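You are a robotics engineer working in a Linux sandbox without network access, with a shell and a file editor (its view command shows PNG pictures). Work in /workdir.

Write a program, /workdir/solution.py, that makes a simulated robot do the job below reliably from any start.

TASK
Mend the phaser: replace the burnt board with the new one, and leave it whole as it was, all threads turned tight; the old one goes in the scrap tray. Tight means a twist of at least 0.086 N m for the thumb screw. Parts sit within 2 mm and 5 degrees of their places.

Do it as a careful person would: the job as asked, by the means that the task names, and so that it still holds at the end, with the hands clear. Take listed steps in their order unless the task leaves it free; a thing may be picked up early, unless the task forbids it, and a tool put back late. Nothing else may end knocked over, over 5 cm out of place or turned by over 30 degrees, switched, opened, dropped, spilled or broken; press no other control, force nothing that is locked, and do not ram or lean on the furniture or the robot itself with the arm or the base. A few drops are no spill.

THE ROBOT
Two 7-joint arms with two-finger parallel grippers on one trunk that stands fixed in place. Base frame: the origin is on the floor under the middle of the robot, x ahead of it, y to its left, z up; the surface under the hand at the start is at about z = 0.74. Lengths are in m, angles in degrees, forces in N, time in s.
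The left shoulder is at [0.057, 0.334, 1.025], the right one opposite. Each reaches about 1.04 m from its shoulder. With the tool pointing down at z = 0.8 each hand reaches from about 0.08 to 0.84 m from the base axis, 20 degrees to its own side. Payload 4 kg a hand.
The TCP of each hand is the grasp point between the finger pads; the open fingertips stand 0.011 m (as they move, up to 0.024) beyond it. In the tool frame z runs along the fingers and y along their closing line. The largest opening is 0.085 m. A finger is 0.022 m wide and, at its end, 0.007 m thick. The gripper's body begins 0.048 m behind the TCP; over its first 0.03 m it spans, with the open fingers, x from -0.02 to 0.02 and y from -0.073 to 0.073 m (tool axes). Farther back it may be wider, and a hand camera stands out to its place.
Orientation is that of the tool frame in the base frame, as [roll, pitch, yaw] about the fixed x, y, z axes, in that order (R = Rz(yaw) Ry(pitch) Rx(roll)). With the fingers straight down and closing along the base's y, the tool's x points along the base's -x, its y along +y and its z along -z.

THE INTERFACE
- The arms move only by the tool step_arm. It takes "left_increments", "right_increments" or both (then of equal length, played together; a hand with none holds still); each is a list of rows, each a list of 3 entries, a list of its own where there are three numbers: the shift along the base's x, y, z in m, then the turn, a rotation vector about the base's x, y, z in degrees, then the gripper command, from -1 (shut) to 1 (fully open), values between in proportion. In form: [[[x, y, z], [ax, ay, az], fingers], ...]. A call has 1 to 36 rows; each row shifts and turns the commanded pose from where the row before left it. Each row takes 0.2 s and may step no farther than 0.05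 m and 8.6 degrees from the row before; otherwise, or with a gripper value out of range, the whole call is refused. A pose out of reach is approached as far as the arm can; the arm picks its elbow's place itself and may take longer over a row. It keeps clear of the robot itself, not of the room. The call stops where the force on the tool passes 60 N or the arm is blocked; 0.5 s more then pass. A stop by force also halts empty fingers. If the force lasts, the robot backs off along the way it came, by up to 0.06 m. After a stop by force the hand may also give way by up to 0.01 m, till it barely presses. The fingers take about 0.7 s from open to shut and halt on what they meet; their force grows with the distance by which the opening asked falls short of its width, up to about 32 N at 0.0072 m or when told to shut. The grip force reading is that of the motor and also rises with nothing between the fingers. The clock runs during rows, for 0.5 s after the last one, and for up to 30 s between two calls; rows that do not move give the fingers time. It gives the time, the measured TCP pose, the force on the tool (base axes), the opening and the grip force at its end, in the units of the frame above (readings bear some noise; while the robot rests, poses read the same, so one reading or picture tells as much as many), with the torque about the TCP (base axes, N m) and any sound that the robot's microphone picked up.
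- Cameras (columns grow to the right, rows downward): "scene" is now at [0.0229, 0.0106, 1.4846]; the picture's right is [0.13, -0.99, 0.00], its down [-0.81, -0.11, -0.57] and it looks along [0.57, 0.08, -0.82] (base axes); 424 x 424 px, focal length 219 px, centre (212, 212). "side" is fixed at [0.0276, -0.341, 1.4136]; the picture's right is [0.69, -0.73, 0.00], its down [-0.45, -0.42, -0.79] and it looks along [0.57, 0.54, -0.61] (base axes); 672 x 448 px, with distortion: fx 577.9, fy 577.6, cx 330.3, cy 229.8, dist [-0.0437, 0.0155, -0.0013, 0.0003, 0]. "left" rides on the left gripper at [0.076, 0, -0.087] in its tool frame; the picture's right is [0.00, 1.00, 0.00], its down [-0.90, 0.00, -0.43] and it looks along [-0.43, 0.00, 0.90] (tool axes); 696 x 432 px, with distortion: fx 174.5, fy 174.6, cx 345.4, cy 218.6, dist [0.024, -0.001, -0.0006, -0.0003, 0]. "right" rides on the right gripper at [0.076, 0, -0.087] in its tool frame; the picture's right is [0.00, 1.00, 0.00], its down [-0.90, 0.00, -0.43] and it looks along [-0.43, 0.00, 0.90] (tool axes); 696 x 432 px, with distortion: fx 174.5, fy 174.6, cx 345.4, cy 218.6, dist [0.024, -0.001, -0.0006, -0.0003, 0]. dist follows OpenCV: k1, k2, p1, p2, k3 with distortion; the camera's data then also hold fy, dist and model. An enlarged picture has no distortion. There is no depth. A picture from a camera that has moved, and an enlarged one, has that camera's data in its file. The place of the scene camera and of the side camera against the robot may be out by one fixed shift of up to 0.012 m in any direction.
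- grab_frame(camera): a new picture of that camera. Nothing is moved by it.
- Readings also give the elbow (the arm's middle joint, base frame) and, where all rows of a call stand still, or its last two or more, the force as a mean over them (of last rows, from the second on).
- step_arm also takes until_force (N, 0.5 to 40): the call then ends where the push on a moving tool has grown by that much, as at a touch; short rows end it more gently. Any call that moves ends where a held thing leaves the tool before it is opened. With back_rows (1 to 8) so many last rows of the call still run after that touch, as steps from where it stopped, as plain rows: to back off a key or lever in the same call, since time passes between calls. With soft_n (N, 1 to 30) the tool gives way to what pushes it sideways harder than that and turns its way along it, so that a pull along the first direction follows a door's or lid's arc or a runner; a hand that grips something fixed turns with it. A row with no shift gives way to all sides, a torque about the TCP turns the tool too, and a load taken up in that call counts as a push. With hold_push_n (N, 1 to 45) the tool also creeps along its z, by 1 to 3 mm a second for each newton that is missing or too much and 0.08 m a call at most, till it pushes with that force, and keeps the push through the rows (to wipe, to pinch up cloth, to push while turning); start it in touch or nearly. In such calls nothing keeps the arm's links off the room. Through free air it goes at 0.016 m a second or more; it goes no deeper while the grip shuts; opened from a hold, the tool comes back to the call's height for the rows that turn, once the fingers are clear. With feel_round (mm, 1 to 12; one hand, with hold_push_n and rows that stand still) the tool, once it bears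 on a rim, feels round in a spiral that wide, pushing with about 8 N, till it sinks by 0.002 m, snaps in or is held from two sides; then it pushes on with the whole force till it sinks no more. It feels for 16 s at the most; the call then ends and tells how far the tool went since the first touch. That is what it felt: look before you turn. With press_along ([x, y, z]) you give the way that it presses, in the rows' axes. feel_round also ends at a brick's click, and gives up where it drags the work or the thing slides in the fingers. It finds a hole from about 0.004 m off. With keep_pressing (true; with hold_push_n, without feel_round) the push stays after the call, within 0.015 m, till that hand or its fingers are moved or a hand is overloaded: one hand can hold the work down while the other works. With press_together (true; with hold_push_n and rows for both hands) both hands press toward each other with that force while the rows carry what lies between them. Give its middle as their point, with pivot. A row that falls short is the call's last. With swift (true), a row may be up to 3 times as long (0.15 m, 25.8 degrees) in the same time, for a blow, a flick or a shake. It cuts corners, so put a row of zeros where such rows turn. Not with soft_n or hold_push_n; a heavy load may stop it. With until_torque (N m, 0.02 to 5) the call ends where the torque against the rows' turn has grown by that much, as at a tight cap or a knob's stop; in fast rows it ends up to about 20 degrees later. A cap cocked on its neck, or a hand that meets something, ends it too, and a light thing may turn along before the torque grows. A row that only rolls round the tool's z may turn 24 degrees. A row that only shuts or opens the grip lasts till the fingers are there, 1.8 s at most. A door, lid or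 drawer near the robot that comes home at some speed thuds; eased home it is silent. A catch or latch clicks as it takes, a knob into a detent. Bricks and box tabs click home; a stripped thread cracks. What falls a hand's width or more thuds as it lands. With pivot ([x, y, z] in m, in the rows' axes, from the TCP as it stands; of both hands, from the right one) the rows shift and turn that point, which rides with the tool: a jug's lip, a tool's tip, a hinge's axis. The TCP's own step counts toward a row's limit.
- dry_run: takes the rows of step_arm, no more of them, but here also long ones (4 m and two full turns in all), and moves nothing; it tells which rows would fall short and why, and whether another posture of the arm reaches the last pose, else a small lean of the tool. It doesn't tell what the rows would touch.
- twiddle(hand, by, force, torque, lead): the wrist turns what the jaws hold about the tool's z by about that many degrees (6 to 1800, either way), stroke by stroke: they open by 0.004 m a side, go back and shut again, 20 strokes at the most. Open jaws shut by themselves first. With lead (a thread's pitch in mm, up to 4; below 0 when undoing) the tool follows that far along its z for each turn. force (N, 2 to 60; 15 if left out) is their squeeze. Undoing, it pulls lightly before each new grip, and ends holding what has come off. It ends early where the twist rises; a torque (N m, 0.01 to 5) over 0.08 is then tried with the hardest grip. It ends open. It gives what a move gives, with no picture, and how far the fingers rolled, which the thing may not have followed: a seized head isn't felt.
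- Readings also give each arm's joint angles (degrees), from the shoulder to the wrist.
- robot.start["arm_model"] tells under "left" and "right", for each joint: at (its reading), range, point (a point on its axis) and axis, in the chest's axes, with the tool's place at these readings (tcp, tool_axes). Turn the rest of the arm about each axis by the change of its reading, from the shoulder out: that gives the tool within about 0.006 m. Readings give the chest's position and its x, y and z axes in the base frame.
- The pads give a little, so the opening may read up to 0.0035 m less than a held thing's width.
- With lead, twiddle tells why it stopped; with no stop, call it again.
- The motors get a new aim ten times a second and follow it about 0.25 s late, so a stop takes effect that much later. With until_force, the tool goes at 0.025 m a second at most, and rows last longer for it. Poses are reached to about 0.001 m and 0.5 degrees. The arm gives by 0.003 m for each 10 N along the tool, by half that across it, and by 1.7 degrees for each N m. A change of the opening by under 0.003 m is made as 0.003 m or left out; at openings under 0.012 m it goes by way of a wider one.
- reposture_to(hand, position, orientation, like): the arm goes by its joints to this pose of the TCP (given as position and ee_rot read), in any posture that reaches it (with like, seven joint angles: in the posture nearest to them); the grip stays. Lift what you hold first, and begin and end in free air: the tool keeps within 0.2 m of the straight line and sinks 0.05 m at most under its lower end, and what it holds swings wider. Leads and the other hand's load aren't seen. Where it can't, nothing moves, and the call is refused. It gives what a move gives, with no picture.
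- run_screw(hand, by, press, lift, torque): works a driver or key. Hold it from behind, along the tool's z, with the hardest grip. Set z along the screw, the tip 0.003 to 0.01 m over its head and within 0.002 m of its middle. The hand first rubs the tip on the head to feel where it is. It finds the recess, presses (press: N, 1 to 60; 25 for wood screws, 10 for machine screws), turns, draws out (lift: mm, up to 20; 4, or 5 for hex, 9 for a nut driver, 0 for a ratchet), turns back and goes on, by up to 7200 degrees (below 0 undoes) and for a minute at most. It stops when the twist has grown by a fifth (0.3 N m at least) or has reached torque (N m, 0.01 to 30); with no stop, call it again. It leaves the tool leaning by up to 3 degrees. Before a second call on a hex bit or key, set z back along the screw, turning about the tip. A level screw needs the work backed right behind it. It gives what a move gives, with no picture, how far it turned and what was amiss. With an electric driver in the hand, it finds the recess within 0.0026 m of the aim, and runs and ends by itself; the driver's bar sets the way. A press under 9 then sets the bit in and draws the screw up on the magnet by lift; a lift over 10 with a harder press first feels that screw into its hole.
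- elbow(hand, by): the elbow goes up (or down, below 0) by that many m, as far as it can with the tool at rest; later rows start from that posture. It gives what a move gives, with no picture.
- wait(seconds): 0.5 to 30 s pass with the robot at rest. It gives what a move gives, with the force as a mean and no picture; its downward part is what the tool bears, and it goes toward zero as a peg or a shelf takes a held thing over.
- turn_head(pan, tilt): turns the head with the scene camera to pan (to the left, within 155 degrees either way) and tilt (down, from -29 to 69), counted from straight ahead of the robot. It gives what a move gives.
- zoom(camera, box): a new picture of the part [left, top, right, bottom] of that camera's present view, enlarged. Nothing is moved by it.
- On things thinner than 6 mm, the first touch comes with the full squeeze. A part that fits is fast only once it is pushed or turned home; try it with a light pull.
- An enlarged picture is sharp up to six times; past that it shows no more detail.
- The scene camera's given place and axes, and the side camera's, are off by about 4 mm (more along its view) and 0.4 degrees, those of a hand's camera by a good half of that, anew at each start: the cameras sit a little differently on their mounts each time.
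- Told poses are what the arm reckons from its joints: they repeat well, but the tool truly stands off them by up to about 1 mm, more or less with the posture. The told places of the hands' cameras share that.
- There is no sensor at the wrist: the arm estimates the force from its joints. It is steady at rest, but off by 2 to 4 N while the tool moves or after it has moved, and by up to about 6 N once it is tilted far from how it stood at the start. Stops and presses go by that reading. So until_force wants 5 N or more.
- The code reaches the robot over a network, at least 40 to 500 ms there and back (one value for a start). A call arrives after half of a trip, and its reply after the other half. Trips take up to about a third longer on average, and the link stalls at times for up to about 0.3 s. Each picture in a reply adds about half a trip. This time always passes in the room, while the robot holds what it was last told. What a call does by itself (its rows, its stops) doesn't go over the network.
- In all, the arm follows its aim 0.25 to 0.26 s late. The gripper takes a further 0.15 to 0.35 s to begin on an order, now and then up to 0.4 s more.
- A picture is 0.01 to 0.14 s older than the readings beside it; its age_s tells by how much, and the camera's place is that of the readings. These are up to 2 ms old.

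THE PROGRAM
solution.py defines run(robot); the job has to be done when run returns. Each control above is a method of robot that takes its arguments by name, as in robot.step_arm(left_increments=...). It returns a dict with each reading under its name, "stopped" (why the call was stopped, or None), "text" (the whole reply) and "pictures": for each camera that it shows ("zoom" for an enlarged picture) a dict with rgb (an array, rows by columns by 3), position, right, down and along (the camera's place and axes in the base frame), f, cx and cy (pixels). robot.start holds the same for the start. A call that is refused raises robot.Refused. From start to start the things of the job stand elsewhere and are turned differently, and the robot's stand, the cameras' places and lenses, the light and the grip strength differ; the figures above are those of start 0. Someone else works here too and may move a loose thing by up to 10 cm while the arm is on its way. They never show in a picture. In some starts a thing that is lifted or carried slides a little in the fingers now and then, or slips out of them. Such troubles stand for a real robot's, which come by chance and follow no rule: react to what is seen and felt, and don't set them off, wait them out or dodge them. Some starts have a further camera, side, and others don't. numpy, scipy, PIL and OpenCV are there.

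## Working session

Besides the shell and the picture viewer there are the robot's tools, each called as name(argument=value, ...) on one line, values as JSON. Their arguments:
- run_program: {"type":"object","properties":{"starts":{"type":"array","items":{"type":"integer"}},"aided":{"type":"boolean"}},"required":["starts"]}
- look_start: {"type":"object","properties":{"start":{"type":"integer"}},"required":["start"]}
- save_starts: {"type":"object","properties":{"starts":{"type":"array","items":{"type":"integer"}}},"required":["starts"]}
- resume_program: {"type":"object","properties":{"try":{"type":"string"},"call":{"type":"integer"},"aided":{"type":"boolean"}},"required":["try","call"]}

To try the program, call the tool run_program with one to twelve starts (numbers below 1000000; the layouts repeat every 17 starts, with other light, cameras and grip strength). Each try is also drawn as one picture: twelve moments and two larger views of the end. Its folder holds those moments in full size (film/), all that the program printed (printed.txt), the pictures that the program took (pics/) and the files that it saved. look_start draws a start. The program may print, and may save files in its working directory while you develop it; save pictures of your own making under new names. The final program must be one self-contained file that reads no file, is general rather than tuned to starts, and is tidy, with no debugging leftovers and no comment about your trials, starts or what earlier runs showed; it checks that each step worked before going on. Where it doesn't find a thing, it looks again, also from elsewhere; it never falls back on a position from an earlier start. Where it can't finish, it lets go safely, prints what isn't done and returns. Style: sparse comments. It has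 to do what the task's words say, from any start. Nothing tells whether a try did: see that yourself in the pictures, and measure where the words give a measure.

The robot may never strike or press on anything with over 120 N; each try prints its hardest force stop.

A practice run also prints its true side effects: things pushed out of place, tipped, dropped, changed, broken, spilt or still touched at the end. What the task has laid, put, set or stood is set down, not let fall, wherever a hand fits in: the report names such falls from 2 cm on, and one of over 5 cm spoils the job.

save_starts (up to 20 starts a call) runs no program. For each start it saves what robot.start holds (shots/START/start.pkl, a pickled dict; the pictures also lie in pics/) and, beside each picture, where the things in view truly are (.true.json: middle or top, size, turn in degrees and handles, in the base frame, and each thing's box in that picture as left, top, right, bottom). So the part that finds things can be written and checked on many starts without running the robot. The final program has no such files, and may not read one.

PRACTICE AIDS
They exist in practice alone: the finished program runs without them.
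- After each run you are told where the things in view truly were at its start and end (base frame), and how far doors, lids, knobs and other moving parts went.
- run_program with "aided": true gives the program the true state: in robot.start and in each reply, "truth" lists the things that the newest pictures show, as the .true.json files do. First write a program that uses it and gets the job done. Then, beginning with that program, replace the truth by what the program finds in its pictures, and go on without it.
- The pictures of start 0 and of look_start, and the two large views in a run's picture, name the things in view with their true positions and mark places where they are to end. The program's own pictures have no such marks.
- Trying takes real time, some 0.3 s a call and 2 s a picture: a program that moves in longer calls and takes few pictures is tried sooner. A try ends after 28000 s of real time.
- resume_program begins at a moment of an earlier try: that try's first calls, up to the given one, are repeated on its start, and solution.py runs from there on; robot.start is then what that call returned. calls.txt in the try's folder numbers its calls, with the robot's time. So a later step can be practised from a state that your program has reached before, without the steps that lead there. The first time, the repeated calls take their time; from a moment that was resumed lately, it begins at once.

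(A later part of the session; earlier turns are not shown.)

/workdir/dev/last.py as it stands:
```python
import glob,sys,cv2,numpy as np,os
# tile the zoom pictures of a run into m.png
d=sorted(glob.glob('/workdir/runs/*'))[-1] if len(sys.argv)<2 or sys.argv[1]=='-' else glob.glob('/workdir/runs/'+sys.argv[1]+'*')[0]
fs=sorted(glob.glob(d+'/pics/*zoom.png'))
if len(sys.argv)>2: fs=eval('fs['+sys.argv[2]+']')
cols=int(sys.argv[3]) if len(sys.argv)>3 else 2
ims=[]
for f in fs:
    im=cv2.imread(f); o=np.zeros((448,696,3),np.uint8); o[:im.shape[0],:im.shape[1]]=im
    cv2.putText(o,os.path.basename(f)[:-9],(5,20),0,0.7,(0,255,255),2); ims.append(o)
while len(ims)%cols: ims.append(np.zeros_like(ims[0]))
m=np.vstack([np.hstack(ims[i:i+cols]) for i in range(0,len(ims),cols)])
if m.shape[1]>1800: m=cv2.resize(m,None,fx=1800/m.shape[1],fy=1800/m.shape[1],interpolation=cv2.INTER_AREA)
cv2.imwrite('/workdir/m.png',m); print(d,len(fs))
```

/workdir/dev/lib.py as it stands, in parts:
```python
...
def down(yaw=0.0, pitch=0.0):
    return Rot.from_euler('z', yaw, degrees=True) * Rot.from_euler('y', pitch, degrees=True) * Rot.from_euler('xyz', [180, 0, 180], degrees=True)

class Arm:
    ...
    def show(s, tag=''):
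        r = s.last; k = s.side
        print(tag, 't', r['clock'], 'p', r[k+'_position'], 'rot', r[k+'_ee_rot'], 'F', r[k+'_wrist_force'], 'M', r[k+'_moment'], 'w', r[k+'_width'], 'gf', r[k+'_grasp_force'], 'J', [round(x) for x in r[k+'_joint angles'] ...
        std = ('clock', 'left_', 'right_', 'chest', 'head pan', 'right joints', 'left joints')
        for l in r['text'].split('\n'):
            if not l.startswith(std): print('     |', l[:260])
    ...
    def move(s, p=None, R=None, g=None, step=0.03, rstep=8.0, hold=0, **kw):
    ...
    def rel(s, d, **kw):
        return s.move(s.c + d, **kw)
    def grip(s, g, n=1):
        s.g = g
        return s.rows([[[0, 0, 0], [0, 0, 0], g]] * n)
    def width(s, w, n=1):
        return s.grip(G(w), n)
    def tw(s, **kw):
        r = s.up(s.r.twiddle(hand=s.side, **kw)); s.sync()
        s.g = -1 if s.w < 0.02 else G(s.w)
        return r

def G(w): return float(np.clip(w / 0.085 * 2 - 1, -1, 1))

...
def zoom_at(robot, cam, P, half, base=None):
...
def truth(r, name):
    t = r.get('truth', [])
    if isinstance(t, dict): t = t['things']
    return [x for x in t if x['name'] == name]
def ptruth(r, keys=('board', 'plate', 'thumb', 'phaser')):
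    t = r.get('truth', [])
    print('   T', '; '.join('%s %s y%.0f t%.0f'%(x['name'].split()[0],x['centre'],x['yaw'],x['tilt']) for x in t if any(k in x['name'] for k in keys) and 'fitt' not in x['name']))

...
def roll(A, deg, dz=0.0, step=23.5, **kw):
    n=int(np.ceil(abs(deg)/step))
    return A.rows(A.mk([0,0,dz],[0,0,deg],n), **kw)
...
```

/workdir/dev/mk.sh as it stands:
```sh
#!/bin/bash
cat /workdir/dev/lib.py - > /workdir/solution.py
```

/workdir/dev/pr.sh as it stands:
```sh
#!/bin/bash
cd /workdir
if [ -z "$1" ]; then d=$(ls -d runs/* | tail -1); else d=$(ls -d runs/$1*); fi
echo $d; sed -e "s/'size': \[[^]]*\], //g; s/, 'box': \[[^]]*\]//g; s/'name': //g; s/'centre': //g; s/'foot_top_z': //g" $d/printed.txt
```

resume_program(try="runs/012_start0", call=136, aided=true)

```text
start 0: the program ran to its end; ended at 315 s after 34 calls; force stops 0; side effects: fp board is still touched; picture: runs/013_start0/film.png
truly, at the start (base frame, m): back plate middle [0.55, 0.04, 0.813], turned -90.0 degrees; new board middle [0.582, 0.253, 0.752], turned 123.0 degrees; thumb screw middle [0.55, 0.093, 0.813], turned -90.0 degrees; thumb screw middle [0.55, -0.012, 0.813], turned -90.0 degrees; scrap top [0.612, -0.143, 0.744], turned -90.0 degrees; screw block middle [0.505, -0.13, 0.749], turned -90.0 degrees; pole piece middle [0.532, -0.246, 0.759], turned -90.0 degrees; pole piece middle [0.568, -0.246, 0.759], turned -90.0 degrees; pole piece middle [0.532, -0.278, 0.759], turned -90.0 degrees; scrap tray middle [0.612, -0.143, 0.751], turned -90.0 degrees; pole piece middle [0.568, -0.278, 0.759], turned -90.0 degrees; pole piece middle [0.532, -0.31, 0.759], turned -90.0 degrees; phaser pedal middle [0.55, 0.04, 0.783], turned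 -90.0 degrees; pole piece middle [0.568, -0.31, 0.759], turned -90.0 degrees; pole block middle [0.55, -0.294, 0.748], turned -90.0 degrees; pole piece middle [0.532, -0.342, 0.759], turned -90.0 degrees
truly, at the end (base frame, m): back plate middle [0.4, -0.1, 0.748], turned -90.0 degrees; new board middle [0.582, 0.252, 0.851], turned -25.0 degrees; thumb screw middle [0.506, -0.109, 0.759], turned 49.0 degrees; thumb screw middle [0.506, -0.153, 0.759], turned 46.0 degrees; burnt board middle [0.612, -0.144, 0.756], turned -90.0 degrees; scrap top [0.612, -0.143, 0.744], turned -90.0 degrees; phaser pedal middle [0.55, 0.04, 0.783], turned -90.0 degrees; bone top nut middle [0.515, 0.451, 0.753], turned 0.0 degrees; bush washer middle [0.533, 0.499, 0.757], turned -90.0 degrees; bush nut middle [0.495, 0.499, 0.752], turned -39.0 degrees; screw block middle [0.505, -0.13, 0.749], turned -90.0 degrees; bush washer middle [0.533, 0.541, 0.757], turned -90.0 degrees; fittings board middle [0.515, 0.535, 0.748], turned -90.0 degrees; bush nut middle [0.495, 0.541, 0.752], turned -56.0 degrees; leaflet middle [0.88, 0.106, 0.873], turned -100.0 degrees; scrap tray middle [0.612, -0.143, 0.751], turned -90.0 degrees
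 t 278.4 p [0.5507, 0.2303, 0.9242] rot [-179.8, 0.4, -179.9] F [-0.2, -0.5, -1.0] M [0.08, -0.03, -0.03] w 0.0493 gf 0.0 J [-21, 46, -60, 85, 41, 72, 136]
   T new [0.582, 0.253, 0.752] y123 t0; burnt [0.55, 0.053, 0.843] y-90 t0; phaser [0.55, 0.04, 0.783] y-90 t0
down t 286.3 p [0.6123, -0.1429, 0.781] rot [-179.8, 0.1, -180.0] F [-1.4, -1.4, -0.5] M [0.23, -0.13, 0.23] w 0.018 gf 31.8 J [-5, 64, -53, 74, 52, 67, 128]
     | stopped in row 11 (right hand): the force on the tool changed by as much as was asked; the commanded pose now lies on the row's line, as far along as the tool got
   T new [0.582, 0.253, 0.752] y123 t0; burnt [0.612, -0.144, 0.756] y-90 t0; phaser [0.55, 0.04, 0.783] y-90 t0
 t 302.0 p [0.5817, 0.2525, 0.8328] rot [-179.5, 0.3, -32.7] F [0.6, -1.1, -0.9] M [0.05, 0.15, -0.04] w 0.0299 gf 0.1 J [40, 53, 58, 88, -47, 66, 60]
 t 305.8 p [0.5818, 0.2525, 0.7731] rot [-179.5, 0.4, -32.7] F [1.6, 0.0, 1.1] M [0.2, 0.28, 0.06] w 0.0176 gf 32.2 J [38, 58, 54, 90, -51, 60, 63]
 t 310.0 p [0.5824, 0.2526, 0.8726] rot [-179.7, 0.4, -179.6] F [1.2, -0.3, -0.5] M [-0.01, 0.12, -0.08] w 0.0176 gf 31.8 J [-21, 52, -56, 83, 44, 69, 138]
   T new [0.582, 0.252, 0.851] y-25 t0; burnt [0.612, -0.144, 0.756] y-90 t0; phaser [0.55, 0.04, 0.783] y-90 t0
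 t 314.6 p [0.4497, 0.1495, 0.8197] rot [179.8, 69.8, -139.8] F [1.3, -2.7, -2.9] M [0.45, -0.36, 0.6] w 0.0853 gf 0.0 J [31, 70, -40, 124, 163, 87, 35]
```

```bash
cd /workdir; python3 dev/last.py; tail -3 $(ls -d runs/* | tail -1)/calls.txt
```

```text
/workdir/runs/013_start0 7
168 314.6 s step_arm
169 314.8 s grab_frame
170 315.0 s zoom
```

View /workdir/m.png

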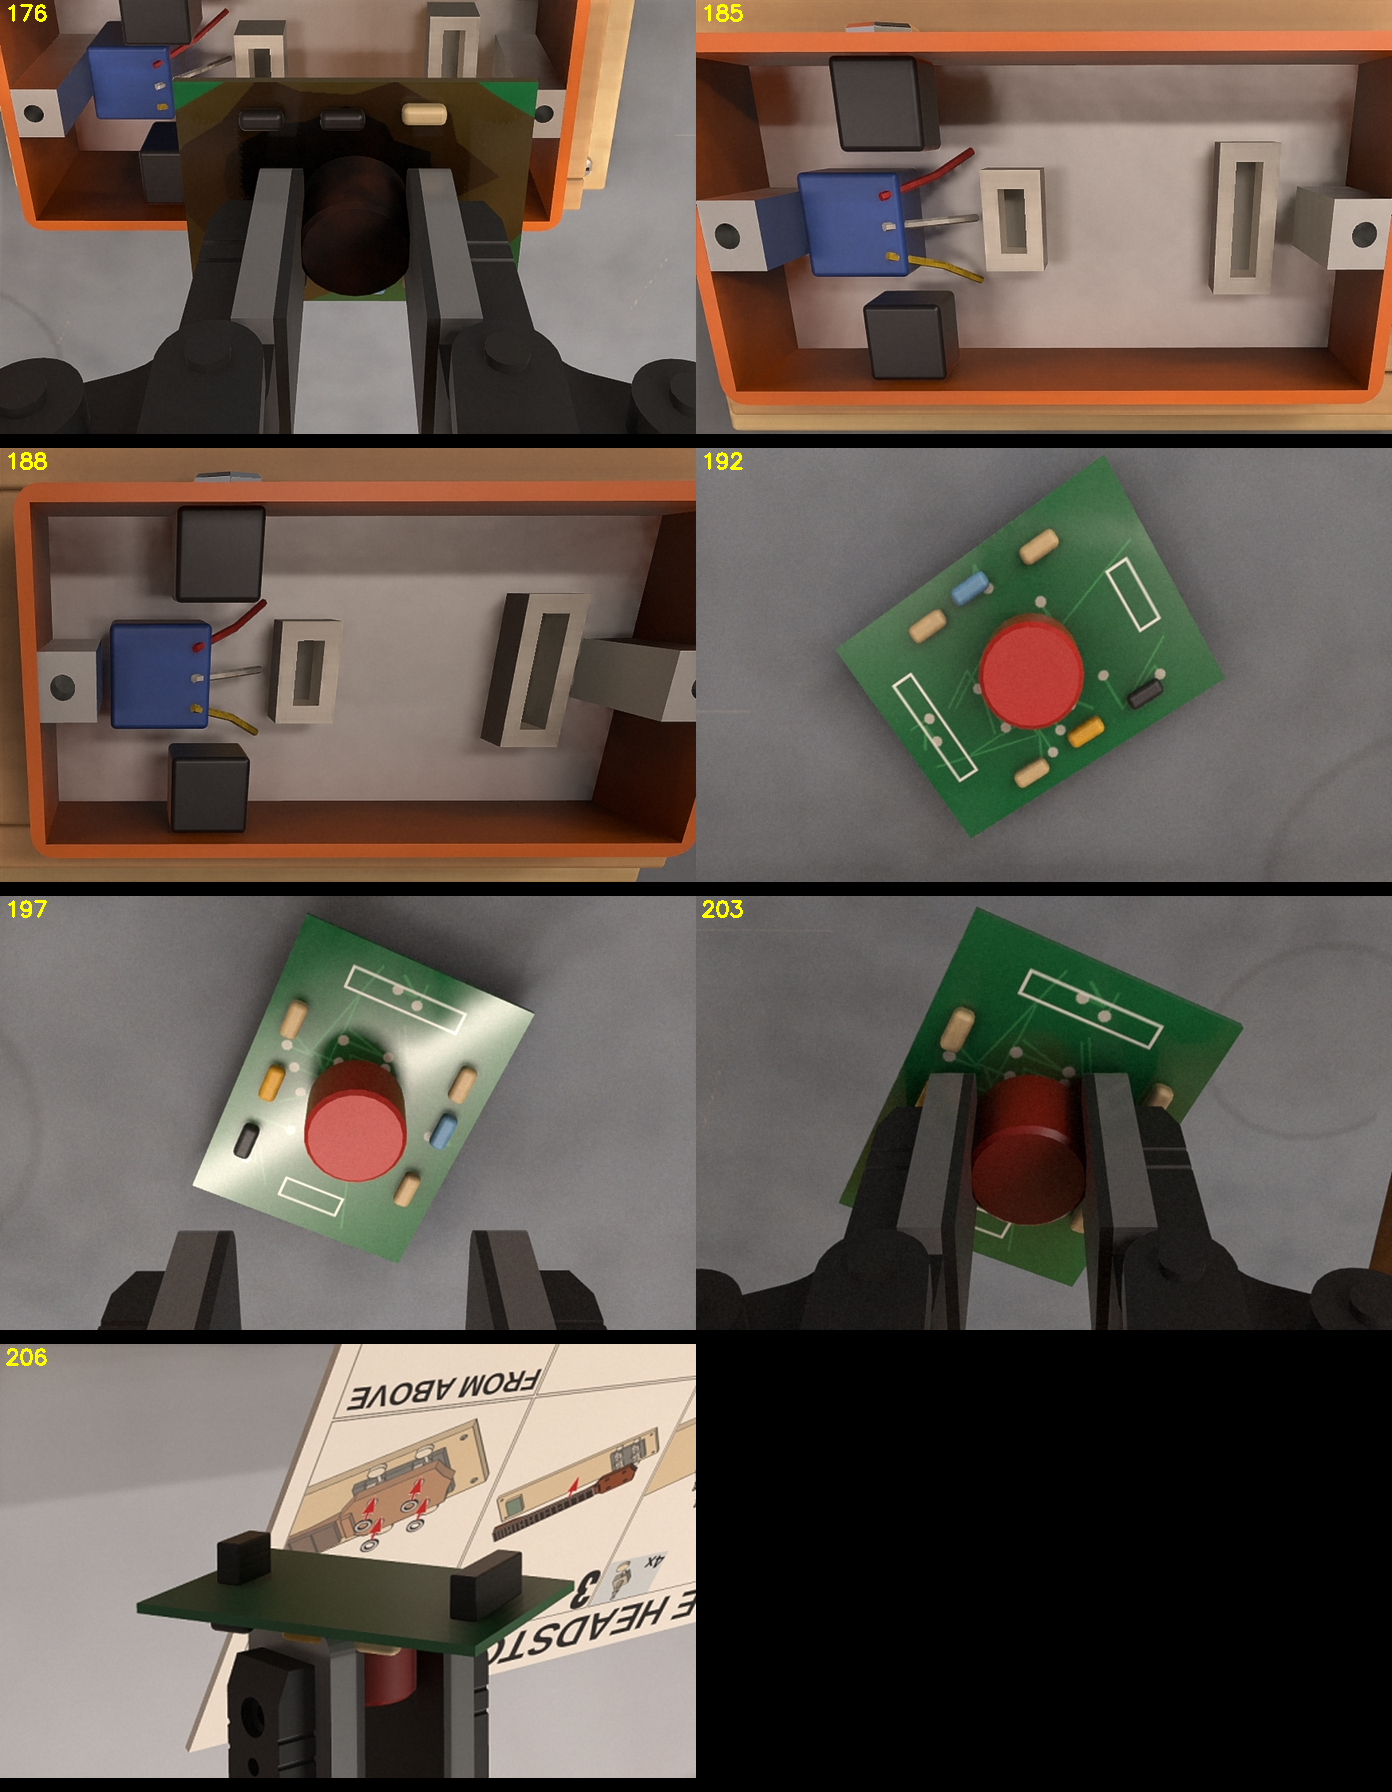

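```bash
cd /workdir; dev/mk.sh <<'E'
def run(robot):
    R=Arm(robot,'right',-1); L=Arm(robot,'left',G(0.049)); L.c[2]-=0.003
    K=('new','phaser')
    L.rel([0,0.01,0.02]); L.rel([0,0.12,0.08]); L.move(R=down(0))
    R.rel([0,0,0.035],step=0.01)
    R.move([0.612,-0.143,0.87]); R.move([0.612,-0.143,0.795]); R.rel([0,0,-0.03],step=0.002,until_force=6)
    R.width(0.03); R.move([0.612,-0.143,0.88])
    R.move([0.5,-0.25,0.95])
    N=np.array([0.582,0.253,0.776])
    L.move(N+[0,0,0.06],g=G(0.03)); roll(L,213); L.show()
    L.move(N,step=0.015); L.grip(-1); L.show()
    L.rel([0,0,0.09]); roll(L,-213); L.show()
    B=np.array([0.550,0.054,0.816])
    L.move(B+[0,0,0.05]); L.move(B+[0,0,0.012],step=0.01)
    r=zoom_at(robot,'left',L.p-[0,0,0.025],0.035); ptruth(r,K)
    for off in ([0.0025,0,0],[0,0.0025,0],[0.0015,0,0],[0,0.0015,0],[0,-0.0015,0],[0,0,0]):
        L.move(B+off+[0,0,0.012],step=0.01)
        L.rel([0,0,-0.014],step=0.002,until_force=6); L.show(str(off)); ptruth(robot.grab_frame(camera='left'),K)
        if L.p[2]<0.8205: break
        L.rel([0,0,0.004])
    for i in range(4):
        L.rel([0,0,-0.002],hold=2); L.show('push'); ptruth(robot.grab_frame(camera='left'),K)
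    r=zoom_at(robot,'left',L.p-[0,0,0.025],0.035)
E
```

```text
(no output)
```

resume_program(try="runs/012_start0", call=136, aided=true)

```text
start 0: the program ran to its end; ended at 336 s after 54 calls; force stops 0; side effects: fp board is still touched; picture: runs/014_start0/film.png
truly, at the start (base frame, m): back plate middle [0.55, 0.04, 0.813], turned -90.0 degrees; new board middle [0.582, 0.253, 0.752], turned 123.0 degrees; thumb screw middle [0.55, 0.093, 0.813], turned -90.0 degrees; thumb screw middle [0.55, -0.012, 0.813], turned -90.0 degrees; scrap top [0.612, -0.143, 0.744], turned -90.0 degrees; screw block middle [0.505, -0.13, 0.749], turned -90.0 degrees; pole piece middle [0.532, -0.246, 0.759], turned -90.0 degrees; pole piece middle [0.568, -0.246, 0.759], turned -90.0 degrees; pole piece middle [0.532, -0.278, 0.759], turned -90.0 degrees; scrap tray middle [0.612, -0.143, 0.751], turned -90.0 degrees; pole piece middle [0.568, -0.278, 0.759], turned -90.0 degrees; pole piece middle [0.532, -0.31, 0.759], turned -90.0 degrees; phaser pedal middle [0.55, 0.04, 0.783], turned -90.0 degrees; pole piece middle [0.568, -0.31, 0.759], turned -90.0 degrees; pole block middle [0.55, -0.294, 0.748], turned -90.0 degrees; pole piece middle [0.532, -0.342, 0.759], turned -90.0 degrees
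truly, at the end (base frame, m): back plate middle [0.4, -0.1, 0.748], turned -90.0 degrees; new board middle [0.55, 0.054, 0.797], turned -90.0 degrees; thumb screw middle [0.506, -0.109, 0.759], turned 49.0 degrees; thumb screw middle [0.506, -0.153, 0.759], turned 46.0 degrees; burnt board middle [0.612, -0.144, 0.756], turned -90.0 degrees; scrap top [0.612, -0.143, 0.744], turned -90.0 degrees; phaser pedal middle [0.55, 0.04, 0.783], turned -90.0 degrees; pole piece middle [0.532, -0.246, 0.759], turned -90.0 degrees; pole piece middle [0.532, -0.278, 0.759], turned -90.0 degrees; pole piece middle [0.532, -0.31, 0.759], turned -90.0 degrees; pole piece middle [0.568, -0.246, 0.759], turned -90.0 degrees; screw block middle [0.505, -0.13, 0.749], turned -90.0 degrees; pole piece middle [0.568, -0.278, 0.759], turned -90.0 degrees; pole piece middle [0.568, -0.31, 0.759], turned -90.0 degrees; pole block middle [0.55, -0.294, 0.748], turned -90.0 degrees; pole piece middle [0.532, -0.342, 0.759], turned -90.0 degrees
, 0.0539, 0.8213] rot [-179.5, 0.4, -179.9] F [1.4, -1.5, 0.9] M [0.11, 0.26, 0.07] w 0.018 gf 31.9 J [2, 62, -60, 78, 54, 70, 115]
     | stopped in row 6 (left hand): the force on the tool changed by as much as was asked; the commanded pose now lies on the row's line, as far along as the tool got
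   T new [0.551, 0.054, 0.798] y-90 t0; phaser [0.55, 0.04, 0.783] y-90 t0
[0, 0.0015, 0] t 321.3 p [0.55, 0.055, 0.821] rot [-179.5, 0.3, -179.9] F [1.8, -0.7, 0.6] M [0.03, 0.24, -0.02] w 0.018 gf 31.9 J [2, 61, -59, 78, 53, 70, 115]
     | stopped in row 7 (left hand): the force on the tool changed by as much as was asked; the commanded pose now lies on the row's line, as far along as the tool got
   T new [0.55, 0.055, 0.798] y-90 t0; phaser [0.55, 0.041, 0.783] y-90 t0
[0, -0.0015, 0] t 325.0 p [0.5501, 0.0516, 0.8218] rot [-179.6, 0.3, -179.9] F [0.1, -1.2, 0.0] M [0.13, 0.06, 0.04] w 0.018 gf 31.6 J [2, 61, -59, 78, 53, 70, 115]
     | stopped in row 6 (left hand): the force on the tool changed by as much as was asked; the commanded pose now lies on the row's line, as far along as the tool got
   T new [0.55, 0.051, 0.799] y-90 t0; phaser [0.55, 0.041, 0.783] y-90 t0
[0, 0, 0] t 328.9 p [0.5503, 0.0539, 0.8212] rot [-179.5, 0.3, -179.9] F [1.2, -1.5, 1.2] M [0.3, 0.14, -0.01] w 0.018 gf 32.3 J [2, 61, -59, 78, 53, 70, 115]
     | stopped in row 7 (left hand): the force on the tool changed by as much as was asked; the commanded pose now lies on the row's line, as far along as the tool got
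   T new [0.55, 0.054, 0.798] y-90 t0; phaser [0.55, 0.04, 0.783] y-90 t0
push t 331.1 p [0.55, 0.0538, 0.8232] rot [-179.5, 0.3, -179.9] F [1.3, -0.5, -0.1] M [0.18, 0.15, -0.07] w 0.018 gf 31.6 J [2, 61, -59, 78, 53, 70, 115]
   T new [0.549, 0.054, 0.8] y-90 t0; phaser [0.55, 0.04, 0.783] y-90 t0
push t 332.5 p [0.5501, 0.0539, 0.8218] rot [-179.5, 0.4, -179.9] F [1.3, -1.2, 1.2] M [0.27, 0.04, -0.04] w 0.018 gf 32.0 J [2, 61, -59, 78, 53, 70, 115]
   T new [0.55, 0.054, 0.799] y-90 t0; phaser [0.55, 0.04, 0.783] y-90 t0
push t 333.9 p [0.5501, 0.0538, 0.8207] rot [-179.5, 0.4, -179.9] F [0.2, -0.5, 4.7] M [0.22, 0.02, 0.0] w 0.018 gf 32.3 J [2, 61, -59, 78, 53, 69, 115]
   T new [0.55, 0.054, 0.798] y-90 t0; phaser [0.55, 0.04, 0.783] y-90 t0
push t 335.2 p [0.5503, 0.0538, 0.8202] rot [-179.5, 0.4, -179.9] F [-0.3, 0.2, 7.5] M [0.23, 0.06, -0.01] w 0.018 gf 31.9 J [2, 61, -59, 78, 53, 69, 115]
   T new [0.55, 0.054, 0.797] y-90 t0; phaser [0.55, 0.04, 0.783] y-90 t0
```

```bash
cd /workdir; dev/pr.sh | head -12 | cut -c1-200; tail -3 $(ls -d runs/* | tail -1)/calls.txt
```

```text
runs/014_start0
 t 295.2 p [0.5819, 0.2521, 0.8358] rot [-179.8, 0.3, 33.4] F [0.6, -1.6, -0.8] M [0.29, 0.2, -0.03] w 0.0302 gf 0.0 J [39, 53, 58, 87, -48, 67, -5]
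 t 298.3 p [0.5815, 0.2523, 0.7749] rot [-179.7, 0.4, 33.2] F [0.4, -0.1, 0.2] M [0.0, 0.07, 0.04] w 0.018 gf 31.4 J [38, 58, 55, 90, -52, 61, -2]
 t 302.9 p [0.5824, 0.2529, 0.8664] rot [-179.4, 0.3, -179.4] F [0.2, -1.8, -1.7] M [0.25, 0.11, -0.03] w 0.018 gf 32.1 J [-24, 57, -65, 83, 52, 73, 133]
   T new [0.549, 0.053, 0.804] y-90 t0; phaser [0.55, 0.04, 0.783] y-90 t0
[0.0025, 0, 0] t 309.7 p [0.5522, 0.0539, 0.8216] rot [-179.5, 0.3, -179.9] F [1.2, -0.8, 0.3] M [0.2, 0.17, 0.06] w 0.018 gf 31.9 J [2, 62, -60, 78, 54, 70, 115]
     | stopped in row 7 (left hand): the force on the tool changed by as much as was asked; the commanded pose now lies on the row's line, as far along as the tool got
   T new [0.552, 0.054, 0.798] y-90 t0; phaser [0.55, 0.04, 0.783] y-90 t0
[0, 0.0025, 0] t 313.6 p [0.55, 0.0556, 0.8213] rot [-179.4, 0.4, -179.9] F [1.9, -1.5, 0.6] M [-0.1, 0.22, -0.02] w 0.018 gf 31.5 J [1, 61, -60, 78, 54, 70, 115]
     | stopped in row 7 (left hand): the force on the tool changed by as much as was asked; the commanded pose now lies on the row's line, as far along as the tool got
   T new [0.549, 0.055, 0.798] y-90 t1; phaser [0.55, 0.041, 0.783] y-90 t0
[0.0015, 0, 0] t 317.5 p [0.5519, 0.0539, 0.8213] rot [-179.5, 0.4, -179.9] F [1.4, -1.5, 0.9] M [0.11, 0.26, 0.07] w 0.018 gf 31.9 J [2, 62, -60, 78, 54, 70, 115]
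188 335.4 s grab_frame
189 335.5 s grab_frame
190 335.7 s zoom
```

```bash
cd /workdir; dev/mk.sh <<'E'
def run(robot):
    L=Arm(robot,'left',-1)
    K=('new','phaser')
    for i in range(7):
        L.rel([0,0,-0.0015],hold=2); L.show('push'); ptruth(robot.grab_frame(camera='left'),K)
        if L.F[2]>28: break
    r=zoom_at(robot,'left',L.p-[0,0,0.025],0.035)
    r=zoom_at(robot,'side',L.p-[0,0,0.025],0.05)
E
```

```text
(no output)
```

resume_program(try="runs/014_start0", call=187, aided=true)

```text
start 0: the program ran to its end; ended at 346 s after 18 calls; force stops 0; side effects: fp board is still touched; picture: runs/015_start0/film.png
truly, at the start (base frame, m): back plate middle [0.55, 0.04, 0.813], turned -90.0 degrees; new board middle [0.582, 0.253, 0.752], turned 123.0 degrees; thumb screw middle [0.55, 0.093, 0.813], turned -90.0 degrees; thumb screw middle [0.55, -0.012, 0.813], turned -90.0 degrees; scrap top [0.612, -0.143, 0.744], turned -90.0 degrees; screw block middle [0.505, -0.13, 0.749], turned -90.0 degrees; pole piece middle [0.532, -0.246, 0.759], turned -90.0 degrees; pole piece middle [0.568, -0.246, 0.759], turned -90.0 degrees; pole piece middle [0.532, -0.278, 0.759], turned -90.0 degrees; scrap tray middle [0.612, -0.143, 0.751], turned -90.0 degrees; pole piece middle [0.568, -0.278, 0.759], turned -90.0 degrees; pole piece middle [0.532, -0.31, 0.759], turned -90.0 degrees; phaser pedal middle [0.55, 0.04, 0.783], turned -90.0 degrees; pole piece middle [0.568, -0.31, 0.759], turned -90.0 degrees; pole block middle [0.55, -0.294, 0.748], turned -90.0 degrees; pole piece middle [0.532, -0.342, 0.759], turned -90.0 degrees
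truly, at the end (base frame, m): back plate middle [0.4, -0.1, 0.748], turned -90.0 degrees; new board middle [0.55, 0.054, 0.792], turned -90.0 degrees; thumb screw middle [0.506, -0.109, 0.759], turned 49.0 degrees; thumb screw middle [0.506, -0.153, 0.759], turned 46.0 degrees; burnt board middle [0.612, -0.144, 0.756], turned -90.0 degrees; scrap top [0.612, -0.143, 0.744], turned -90.0 degrees; phaser pedal middle [0.55, 0.04, 0.783], turned -90.0 degrees; pole piece middle [0.532, -0.246, 0.759], turned -90.0 degrees; pole piece middle [0.532, -0.278, 0.759], turned -90.0 degrees; screw block middle [0.505, -0.13, 0.749], turned -90.0 degrees; pole piece middle [0.532, -0.31, 0.759], turned -90.0 degrees; pole piece middle [0.568, -0.246, 0.759], turned -90.0 degrees; pole piece middle [0.568, -0.278, 0.759], turned -90.0 degrees; pole piece middle [0.568, -0.31, 0.759], turned -90.0 degrees; pole block middle [0.55, -0.294, 0.748], turned -90.0 degrees; pole piece middle [0.532, -0.342, 0.759], turned -90.0 degrees
push t 336.4 p [0.5504, 0.0536, 0.8199] rot [-179.6, 0.4, -179.9] F [-0.8, 0.3, 9.4] M [0.3, 0.09, -0.01] w 0.018 gf 32.3 J [2, 61, -59, 78, 53, 69, 115]
   T new [0.55, 0.054, 0.797] y-90 t0; phaser [0.55, 0.04, 0.783] y-90 t0
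push t 337.9 p [0.5502, 0.0539, 0.819] rot [-179.6, 0.6, -179.8] F [0.2, 0.4, 9.6] M [0.28, 0.01, -0.03] w 0.018 gf 32.0 J [2, 61, -59, 78, 53, 69, 115]
   T new [0.55, 0.054, 0.796] y-90 t0; phaser [0.55, 0.04, 0.783] y-90 t0
push t 339.3 p [0.5502, 0.0539, 0.8187] rot [-179.6, 0.6, -179.8] F [-0.2, 0.5, 10.9] M [0.32, 0.01, -0.03] w 0.018 gf 31.8 J [2, 61, -59, 78, 53, 69, 115]
   T new [0.55, 0.054, 0.796] y-90 t0; phaser [0.55, 0.04, 0.783] y-90 t0
push t 340.6 p [0.5504, 0.0538, 0.8181] rot [-179.6, 0.6, -179.8] F [-0.5, 1.2, 13.8] M [0.32, 0.08, -0.02] w 0.018 gf 32.0 J [2, 61, -59, 78, 53, 69, 115]
   T new [0.55, 0.054, 0.795] y-90 t0; phaser [0.55, 0.04, 0.783] y-90 t0
push t 342.0 p [0.5504, 0.0538, 0.8178] rot [-179.6, 0.6, -179.8] F [-0.4, 1.1, 12.4] M [0.34, 0.04, -0.02] w 0.018 gf 32.0 J [2, 61, -59, 78, 53, 69, 115]
   T new [0.55, 0.054, 0.792] y-90 t0; phaser [0.55, 0.04, 0.783] y-90 t0
push t 343.4 p [0.5504, 0.054, 0.8148] rot [-179.6, 0.5, -179.8] F [-0.9, 2.2, 12.0] M [0.1, 0.06, 0.01] w 0.018 gf 32.8 J [2, 62, -58, 78, 54, 69, 115]
   T new [0.55, 0.054, 0.792] y-90 t0; phaser [0.55, 0.04, 0.783] y-90 t0
push t 344.8 p [0.5504, 0.054, 0.8148] rot [-179.6, 0.5, -179.8] F [-1.4, 2.8, 13.7] M [0.11, 0.08, 0.01] w 0.018 gf 31.9 J [2, 61, -58, 78, 54, 69, 115]
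   T new [0.55, 0.054, 0.792] y-90 t0; phaser [0.55, 0.04, 0.783] y-90 t0
```

```bash
cd /workdir; dev/pr.sh | head -7 | cut -c1-200; tail -3 $(ls -d runs/* | tail -1)/calls.txt; python3 dev/last.py
```

```text
runs/015_start0
push t 336.4 p [0.5504, 0.0536, 0.8199] rot [-179.6, 0.4, -179.9] F [-0.8, 0.3, 9.4] M [0.3, 0.09, -0.01] w 0.018 gf 32.3 J [2, 61, -59, 78, 53, 69, 115]
   T new [0.55, 0.054, 0.797] y-90 t0; phaser [0.55, 0.04, 0.783] y-90 t0
push t 337.9 p [0.5502, 0.0539, 0.819] rot [-179.6, 0.6, -179.8] F [0.2, 0.4, 9.6] M [0.28, 0.01, -0.03] w 0.018 gf 32.0 J [2, 61, -59, 78, 53, 69, 115]
   T new [0.55, 0.054, 0.796] y-90 t0; phaser [0.55, 0.04, 0.783] y-90 t0
push t 339.3 p [0.5502, 0.0539, 0.8187] rot [-179.6, 0.6, -179.8] F [-0.2, 0.5, 10.9] M [0.32, 0.01, -0.03] w 0.018 gf 31.8 J [2, 61, -59, 78, 53, 69, 115]
   T new [0.55, 0.054, 0.796] y-90 t0; phaser [0.55, 0.04, 0.783] y-90 t0
203 345.3 s zoom
204 345.4 s grab_frame
205 345.6 s zoom
/workdir/runs/015_start0 2
```

View /workdir/m.png

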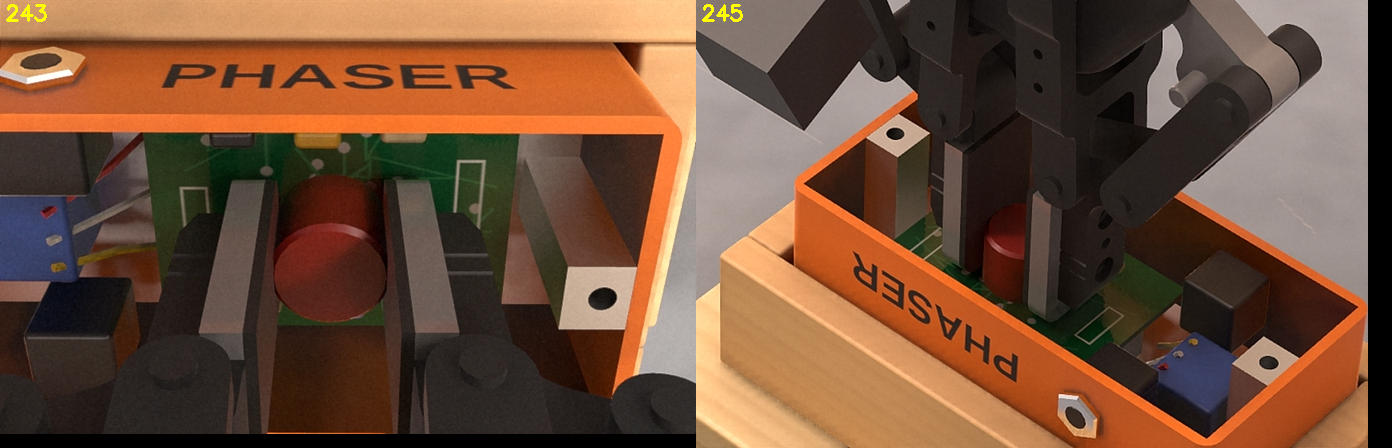

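```bash
cd /workdir; dev/mk.sh <<'E'
def run(robot):
    L=Arm(robot,'left',-1); R=Arm(robot,'right',1)
    K=('plate','phaser','thumb')
    L.rel([0,0,0.005]); L.width(0.028); L.rel([0,0,0.07]); L.move([0.42,0.35,1.0])
    P=np.array([0.4,-0.1,0.7705])
    R.move(P+[0,0,0.05],down(0),g=G(0.06)); R.move(P,step=0.015); R.grip(-1); R.show('pad')
    R.rel([0,0,0.085]); R.move([0.5502,0.04,0.855]); R.move([0.5502+0.001,0.04+0.001,0.843]); 
    R.rel([0,0,-0.012],step=0.002,until_force=6); R.show('plate'); ptruth(robot.grab_frame(camera='right'),K)
    R.rel([0,0,0.005]); R.move([0.5502,0.04,0.843]); 
    R.rel([0,0,-0.012],step=0.002,until_force=6); R.show('plate'); ptruth(robot.grab_frame(camera='right'),K)
    R.width(0.06); R.rel([0,0,0.04])
    R.move([0.506,-0.153,0.87],g=G(0.028)); R.move([0.506,-0.153,0.784]); R.grip(-1); R.show('screw')
    R.rel([0,0,0.085]); R.move([0.5502,-0.0125,0.869]); R.move([0.5502,-0.0125,0.85]); 
    R.rel([0,0,-0.014],step=0.002,until_force=6); R.show('in'); ptruth(robot.grab_frame(camera='right'),K)
    for i in range(4):
        r=R.tw(by=1800,lead=0.7,torque=0.11); R.show('tw'); ptruth(robot.grab_frame(camera='right'),K)
        if r['stopped']: break
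    r=zoom_at(robot,'right',R.p-[0,0,0.025],0.035)
E
```

```text
(no output)
```

resume_program(try="runs/015_start0", call=201, aided=true)

```text
start 0: the program ran to its end; ended at 554 s after 34 calls; force stops 0; side effects: none; picture: runs/016_start0/film.png
truly, at the start (base frame, m): back plate middle [0.55, 0.04, 0.813], turned -90.0 degrees; new board middle [0.582, 0.253, 0.752], turned 123.0 degrees; thumb screw middle [0.55, 0.093, 0.813], turned -90.0 degrees; thumb screw middle [0.55, -0.012, 0.813], turned -90.0 degrees; scrap top [0.612, -0.143, 0.744], turned -90.0 degrees; screw block middle [0.505, -0.13, 0.749], turned -90.0 degrees; pole piece middle [0.532, -0.246, 0.759], turned -90.0 degrees; pole piece middle [0.568, -0.246, 0.759], turned -90.0 degrees; pole piece middle [0.532, -0.278, 0.759], turned -90.0 degrees; scrap tray middle [0.612, -0.143, 0.751], turned -90.0 degrees; pole piece middle [0.568, -0.278, 0.759], turned -90.0 degrees; pole piece middle [0.532, -0.31, 0.759], turned -90.0 degrees; phaser pedal middle [0.55, 0.04, 0.783], turned -90.0 degrees; pole piece middle [0.568, -0.31, 0.759], turned -90.0 degrees; pole block middle [0.55, -0.294, 0.748], turned -90.0 degrees; pole piece middle [0.532, -0.342, 0.759], turned -90.0 degrees
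truly, at the end (base frame, m): back plate middle [0.55, 0.04, 0.813], turned -90.0 degrees; new board middle [0.55, 0.054, 0.792], turned -90.0 degrees; thumb screw middle [0.506, -0.109, 0.759], turned 48.0 degrees; thumb screw middle [0.55, -0.013, 0.813], turned 18.0 degrees; burnt board middle [0.612, -0.144, 0.756], turned -90.0 degrees; scrap top [0.612, -0.143, 0.744], turned -90.0 degrees; phaser pedal middle [0.55, 0.04, 0.783], turned -90.0 degrees; screw block middle [0.505, -0.131, 0.749], turned -90.0 degrees; scrap tray middle [0.612, -0.143, 0.751], turned -90.0 degrees; pole piece middle [0.532, -0.246, 0.759], turned -90.0 degrees; pole piece middle [0.568, -0.246, 0.759], turned -90.0 degrees; bone top nut middle [0.515, 0.451, 0.753], turned 0.0 degrees; pole piece middle [0.532, -0.278, 0.759], turned -90.0 degrees; pole piece middle [0.568, -0.278, 0.759], turned -90.0 degrees; bush nut middle [0.495, 0.499, 0.752], turned -39.0 degrees; pole block middle [0.55, -0.294, 0.748], turned -90.0 degrees
 tool changed by as much as was asked; the commanded pose now lies on the row's line, as far along as the tool got
   T back [0.552, 0.041, 0.814] y-90 t0; thumb [0.506, -0.109, 0.759] y49 t0; thumb [0.506, -0.153, 0.759] y46 t0; phaser [0.551, 0.04, 0.783] y-90 t0
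plate t 367.4 p [0.5504, 0.04, 0.8361] rot [-180.0, 0.1, -179.9] F [-1.9, 0.1, -0.6] M [-0.09, -0.11, 0.2] w 0.0439 gf 31.8 J [17, 62, -51, 63, 46, 74, 117]
     | stopped in row 7 (right hand): the force on the tool changed by as much as was asked; the commanded pose now lies on the row's line, as far along as the tool got
   T back [0.551, 0.039, 0.813] y-90 t0; thumb [0.506, -0.109, 0.759] y49 t0; thumb [0.506, -0.153, 0.759] y46 t0; phaser [0.551, 0.04, 0.783] y-90 t0
screw t 374.5 p [0.5058, -0.1527, 0.784] rot [180.0, 0.1, -179.9] F [-1.9, -1.0, -0.6] M [0.21, -0.25, 0.22] w 0.0166 gf 31.2 J [-8, 54, -50, 98, 51, 54, 117]
in t 380.6 p [0.5499, -0.0124, 0.8422] rot [180.0, 0.0, -179.9] F [-2.4, -1.3, -0.6] M [0.08, -0.29, 0.13] w 0.0166 gf 31.1 J [10, 58, -52, 71, 45, 71, 119]
     | stopped in row 7 (right hand): the force on the tool changed by as much as was asked; the commanded pose now lies on the row's line, as far along as the tool got
   T back [0.551, 0.039, 0.813] y-90 t0; thumb [0.506, -0.109, 0.759] y48 t0; thumb [0.551, -0.013, 0.818] y46 t0; phaser [0.551, 0.04, 0.783] y-90 t0
tw t 444.5 p [0.5503, -0.0118, 0.8408] rot [-179.9, 0.6, -130.0] F [-1.6, -3.6, -1.3] M [0.6, -0.19, 0.13] w 0.0252 gf 0.0 J [48, 50, 30, 74, -26, 63, -145]
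     | fingers rolled: 1030.0
     | strokes: 6
   T back [0.551, 0.039, 0.813] y-90 t0; thumb [0.506, -0.109, 0.759] y48 t0; thumb [0.55, -0.013, 0.816] y96 t0; phaser [0.55, 0.04, 0.783] y-90 t0
tw t 516.1 p [0.5485, -0.0115, 0.8402] rot [-179.1, 0.8, -150.2] F [0.6, -2.2, -1.5] M [0.4, 0.08, 0.06] w 0.0252 gf 0.0 J [52, 51, 38, 74, -31, 64, -162]
     | fingers rolled: 920.0
     | strokes: 6
   T back [0.55, 0.041, 0.813] y-90 t0; thumb [0.506, -0.109, 0.759] y48 t0; thumb [0.55, -0.012, 0.814] y-105 t0; phaser [0.55, 0.041, 0.783] y-90 t0
tw t 553.1 p [0.5491, -0.0122, 0.8398] rot [179.2, -0.9, 31.7] F [-0.4, -1.6, -4.2] M [0.01, -0.02, 0.14] w 0.0252 gf 0.0 J [30, 48, -7, 73, 7, 59, -6]
     | fingers rolled: 219.0
     | strokes: 4
     | stopped: the twist at the wrist rose to the torque asked for
   T back [0.55, 0.04, 0.813] y-90 t0; thumb [0.506, -0.109, 0.759] y48 t0; thumb [0.55, -0.013, 0.813] y18 t0; phaser [0.55, 0.04, 0.783] y-90 t0
```

```bash
cd /workdir; dev/pr.sh | cut -c1-260; tail -8 $(ls -d runs/* | tail -1)/calls.txt; python3 dev/last.py
```

```text
runs/016_start0
pad t 357.3 p [0.3998, -0.1, 0.7704] rot [-180.0, 0.1, -179.9] F [-0.9, -1.3, -2.4] M [0.27, -0.12, 0.19] w 0.0439 gf 31.6 J [2, 50, -49, 112, 55, 45, 96]
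plate t 363.4 p [0.5509, 0.041, 0.837] rot [-180.0, 0.1, -179.9] F [-1.2, 0.0, -0.6] M [0.0, -0.09, 0.16] w 0.0439 gf 31.1 J [17, 62, -52, 62, 46, 74, 117]
     | stopped in row 7 (right hand): the force on the tool changed by as much as was asked; the commanded pose now lies on the row's line, as far along as the tool got
   T back [0.552, 0.041, 0.814] y-90 t0; thumb [0.506, -0.109, 0.759] y49 t0; thumb [0.506, -0.153, 0.759] y46 t0; phaser [0.551, 0.04, 0.783] y-90 t0
plate t 367.4 p [0.5504, 0.04, 0.8361] rot [-180.0, 0.1, -179.9] F [-1.9, 0.1, -0.6] M [-0.09, -0.11, 0.2] w 0.0439 gf 31.8 J [17, 62, -51, 63, 46, 74, 117]
     | stopped in row 7 (right hand): the force on the tool changed by as much as was asked; the commanded pose now lies on the row's line, as far along as the tool got
   T back [0.551, 0.039, 0.813] y-90 t0; thumb [0.506, -0.109, 0.759] y49 t0; thumb [0.506, -0.153, 0.759] y46 t0; phaser [0.551, 0.04, 0.783] y-90 t0
screw t 374.5 p [0.5058, -0.1527, 0.784] rot [180.0, 0.1, -179.9] F [-1.9, -1.0, -0.6] M [0.21, -0.25, 0.22] w 0.0166 gf 31.2 J [-8, 54, -50, 98, 51, 54, 117]
in t 380.6 p [0.5499, -0.0124, 0.8422] rot [180.0, 0.0, -179.9] F [-2.4, -1.3, -0.6] M [0.08, -0.29, 0.13] w 0.0166 gf 31.1 J [10, 58, -52, 71, 45, 71, 119]
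     | stopped in row 7 (right hand): the force on the tool changed by as much as was asked; the commanded pose now lies on the row's line, as far along as the tool got
   T back [0.551, 0.039, 0.813] y-90 t0; thumb [0.506, -0.109, 0.759] y48 t0; thumb [0.551, -0.013, 0.818] y46 t0; phaser [0.551, 0.04, 0.783] y-90 t0
tw t 444.5 p [0.5503, -0.0118, 0.8408] rot [-179.9, 0.6, -130.0] F [-1.6, -3.6, -1.3] M [0.6, -0.19, 0.13] w 0.0252 gf 0.0 J [48, 50, 30, 74, -26, 63, -145]
     | fingers rolled: 1030.0
     | strokes: 6
   T back [0.551, 0.039, 0.813] y-90 t0; thumb [0.506, -0.109, 0.759] y48 t0; thumb [0.55, -0.013, 0.816] y96 t0; phaser [0.55, 0.04, 0.783] y-90 t0
tw t 516.1 p [0.5485, -0.0115, 0.8402] rot [-179.1, 0.8, -150.2] F [0.6, -2.2, -1.5] M [0.4, 0.08, 0.06] w 0.0252 gf 0.0 J [52, 51, 38, 74, -31, 64, -162]
     | fingers rolled: 920.0
     | strokes: 6
   T back [0.55, 0.041, 0.813] y-90 t0; thumb [0.506, -0.109, 0.759] y48 t0; thumb [0.55, -0.012, 0.814] y-105 t0; phaser [0.55, 0.041, 0.783] y-90 t0
tw t 553.1 p [0.5491, -0.0122, 0.8398] rot [179.2, -0.9, 31.7] F [-0.4, -1.6, -4.2] M [0.01, -0.02, 0.14] w 0.0252 gf 0.0 J [30, 48, -7, 73, 7, 59, -6]
     | fingers rolled: 219.0
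     | strokes: 4
     | stopped: the twist at the wrist rose to the torque asked for
   T back [0.55, 0.04, 0.813] y-90 t0; thumb [0.506, -0.109, 0.759] y48 t0; thumb [0.55, -0.013, 0.813] y18 t0; phaser [0.55, 0.04, 0.783] y-90 t0
228 444.5 s twiddle
229 444.6 s grab_frame
230 516.1 s twiddle
231 516.2 s grab_frame
232 553.1 s twiddle
233 553.2 s grab_frame
234 553.4 s grab_frame
235 553.6 s zoom
/workdir/runs/016_start0 1
```

```bash
cd /workdir; dev/mk.sh <<'E'
def run(robot):
    R=Arm(robot,'right',G(0.0252))
    def y(): 
        t=[x for x in truth(robot.grab_frame(camera='right'),'thumb screw') if x['centre'][2]>0.8][0]; print('  Y',t['yaw'],t['centre'])
    for tq in (0.09,0.11,0.13,0.16,0.2,0.25,0.3,0.4,0.5):
        R.move([0.5502,-0.0125,0.838],down(R.R.as_euler('xyz',degrees=True)[2]-180))
        r=R.tw(by=90,lead=0.7,torque=tq); R.show('tw %.2f'%tq); y()
E
```

```text
(no output)
```

resume_program(try="runs/016_start0", call=232, aided=true)

```text
start 0: the program ran to its end; ended at 679 s after 27 calls; force stops 0; side effects: none; picture: runs/017_start0/film.png
truly, at the start (base frame, m): back plate middle [0.55, 0.04, 0.813], turned -90.0 degrees; new board middle [0.582, 0.253, 0.752], turned 123.0 degrees; thumb screw middle [0.55, 0.093, 0.813], turned -90.0 degrees; thumb screw middle [0.55, -0.012, 0.813], turned -90.0 degrees; scrap top [0.612, -0.143, 0.744], turned -90.0 degrees; screw block middle [0.505, -0.13, 0.749], turned -90.0 degrees; pole piece middle [0.532, -0.246, 0.759], turned -90.0 degrees; pole piece middle [0.568, -0.246, 0.759], turned -90.0 degrees; pole piece middle [0.532, -0.278, 0.759], turned -90.0 degrees; scrap tray middle [0.612, -0.143, 0.751], turned -90.0 degrees; pole piece middle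 [0.568, -0.278, 0.759], turned -90.0 degrees; pole piece middle [0.532, -0.31, 0.759], turned -90.0 degrees; phaser pedal middle [0.55, 0.04, 0.783], turned -90.0 degrees; pole piece middle [0.568, -0.31, 0.759], turned -90.0 degrees; pole block middle [0.55, -0.294, 0.748], turned -90.0 degrees; pole piece middle [0.532, -0.342, 0.759], turned -90.0 degrees
truly, at the end (base frame, m): back plate middle [0.55, 0.04, 0.813], turned -90.0 degrees; new board middle [0.55, 0.054, 0.792], turned -90.0 degrees; thumb screw middle [0.506, -0.109, 0.759], turned 48.0 degrees; thumb screw middle [0.55, -0.013, 0.813], turned -13.0 degrees; burnt board middle [0.612, -0.144, 0.756], turned -90.0 degrees; scrap top [0.612, -0.143, 0.744], turned -90.0 degrees; phaser pedal middle [0.55, 0.04, 0.783], turned -90.0 degrees; screw block middle [0.505, -0.131, 0.749], turned -90.0 degrees; scrap tray middle [0.612, -0.143, 0.751], turned -90.0 degrees; pole piece middle [0.568, -0.246, 0.759], turned -90.0 degrees; pole piece middle [0.532, -0.246, 0.759], turned -90.0 degrees; bone top nut middle [0.515, 0.451, 0.753], turned 0.0 degrees; pole piece middle [0.568, -0.278, 0.759], turned -90.0 degrees; pole piece middle [0.532, -0.278, 0.759], turned -90.0 degrees; bush nut middle [0.495, 0.499, 0.752], turned -39.0 degrees; pole block middle [0.55, -0.294, 0.748], turned -90.0 degrees
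-0.0114, 0.838] rot [-180.0, -0.1, 29.9] F [-1.2, -2.2, -1.9] M [0.33, -0.06, 0.07] w 0.0252 gf 0.0 J [29, 48, -7, 72, 6, 60, -7]
     | fingers rolled: 2.0
     | strokes: 2
     | stopped: the twist at the wrist rose to the torque asked for
  Y 15.0 [0.55, -0.012, 0.813]
tw 0.11 t 577.4 p [0.5492, -0.0122, 0.838] rot [-179.9, -0.2, 25.9] F [-1.1, -1.3, -1.5] M [0.08, -0.11, -0.01] w 0.0252 gf 0.0 J [30, 48, -6, 73, 5, 59, -10]
     | fingers rolled: 2.0
     | strokes: 2
     | stopped: the twist at the wrist rose to the torque asked for
  Y 11.0 [0.55, -0.013, 0.813]
tw 0.13 t 590.2 p [0.5498, -0.0119, 0.8383] rot [-179.8, -0.3, 21.7] F [-1.2, -2.4, -1.9] M [0.31, -0.13, 0.09] w 0.0252 gf 0.0 J [30, 48, -5, 73, 4, 59, -14]
     | fingers rolled: 2.0
     | strokes: 2
     | stopped: the twist at the wrist rose to the torque asked for
  Y 7.0 [0.55, -0.012, 0.813]
tw 0.16 t 603.2 p [0.5509, -0.012, 0.8376] rot [-179.9, 0.1, 16.2] F [-4.1, -1.5, -2.2] M [0.19, -0.66, 0.06] w 0.0252 gf 0.1 J [31, 48, -4, 72, 3, 60, -19]
     | fingers rolled: 2.0
     | strokes: 2
     | stopped: the twist at the wrist rose to the torque asked for
  Y 2.0 [0.55, -0.013, 0.813]
tw 0.20 t 615.8 p [0.5491, -0.0121, 0.8378] rot [-179.9, 0.1, 9.0] F [-0.7, 0.6, -1.2] M [-0.14, 0.07, 0.02] w 0.0252 gf 0.1 J [32, 48, -2, 72, 1, 60, -25]
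     | fingers rolled: 2.0
     | strokes: 2
     | stopped: the twist at the wrist rose to the torque asked for
  Y -3.0 [0.55, -0.013, 0.813]
tw 0.25 t 630.6 p [0.5514, -0.0122, 0.8367] rot [179.9, 0.1, -26.7] F [-1.0, -0.9, -0.7] M [0.09, -0.1, 0.17] w 0.0252 gf 0.0 J [36, 48, 7, 72, -6, 60, -55]
     | fingers rolled: 29.0
     | strokes: 2
     | stopped: the twist at the wrist rose to the torque asked for
  Y -7.0 [0.55, -0.012, 0.813]
tw 0.30 t 640.4 p [0.549, -0.0126, 0.8383] rot [-179.8, 0.1, -116.9] F [0.1, -2.3, -1.9] M [0.37, -0.01, 0.04] w 0.0252 gf 0.0 J [48, 50, 30, 74, -25, 63, -133]
     | fingers rolled: 90.0
     | strokes: 2
  Y -10.0 [0.549, -0.013, 0.813]
tw 0.40 t 655.9 p [0.5493, -0.012, 0.8385] rot [179.7, 0.0, -146.2] F [-1.0, -2.5, -1.4] M [0.51, -0.22, -0.02] w 0.0252 gf 0.0 J [51, 51, 36, 74, -31, 65, -158]
     | fingers rolled: 90.0
     | strokes: 2
  Y -12.0 [0.55, -0.012, 0.813]
tw 0.50 t 678.9 p [0.5503, -0.0113, 0.8369] rot [179.7, 0.0, -115.9] F [-1.0, -2.0, -2.0] M [0.19, -0.2, 0.09] w 0.0252 gf 0.0 J [47, 50, 29, 73, -25, 63, -132]
     | fingers rolled: 90.0
     | strokes: 2
  Y -13.0 [0.55, -0.013, 0.813]
```

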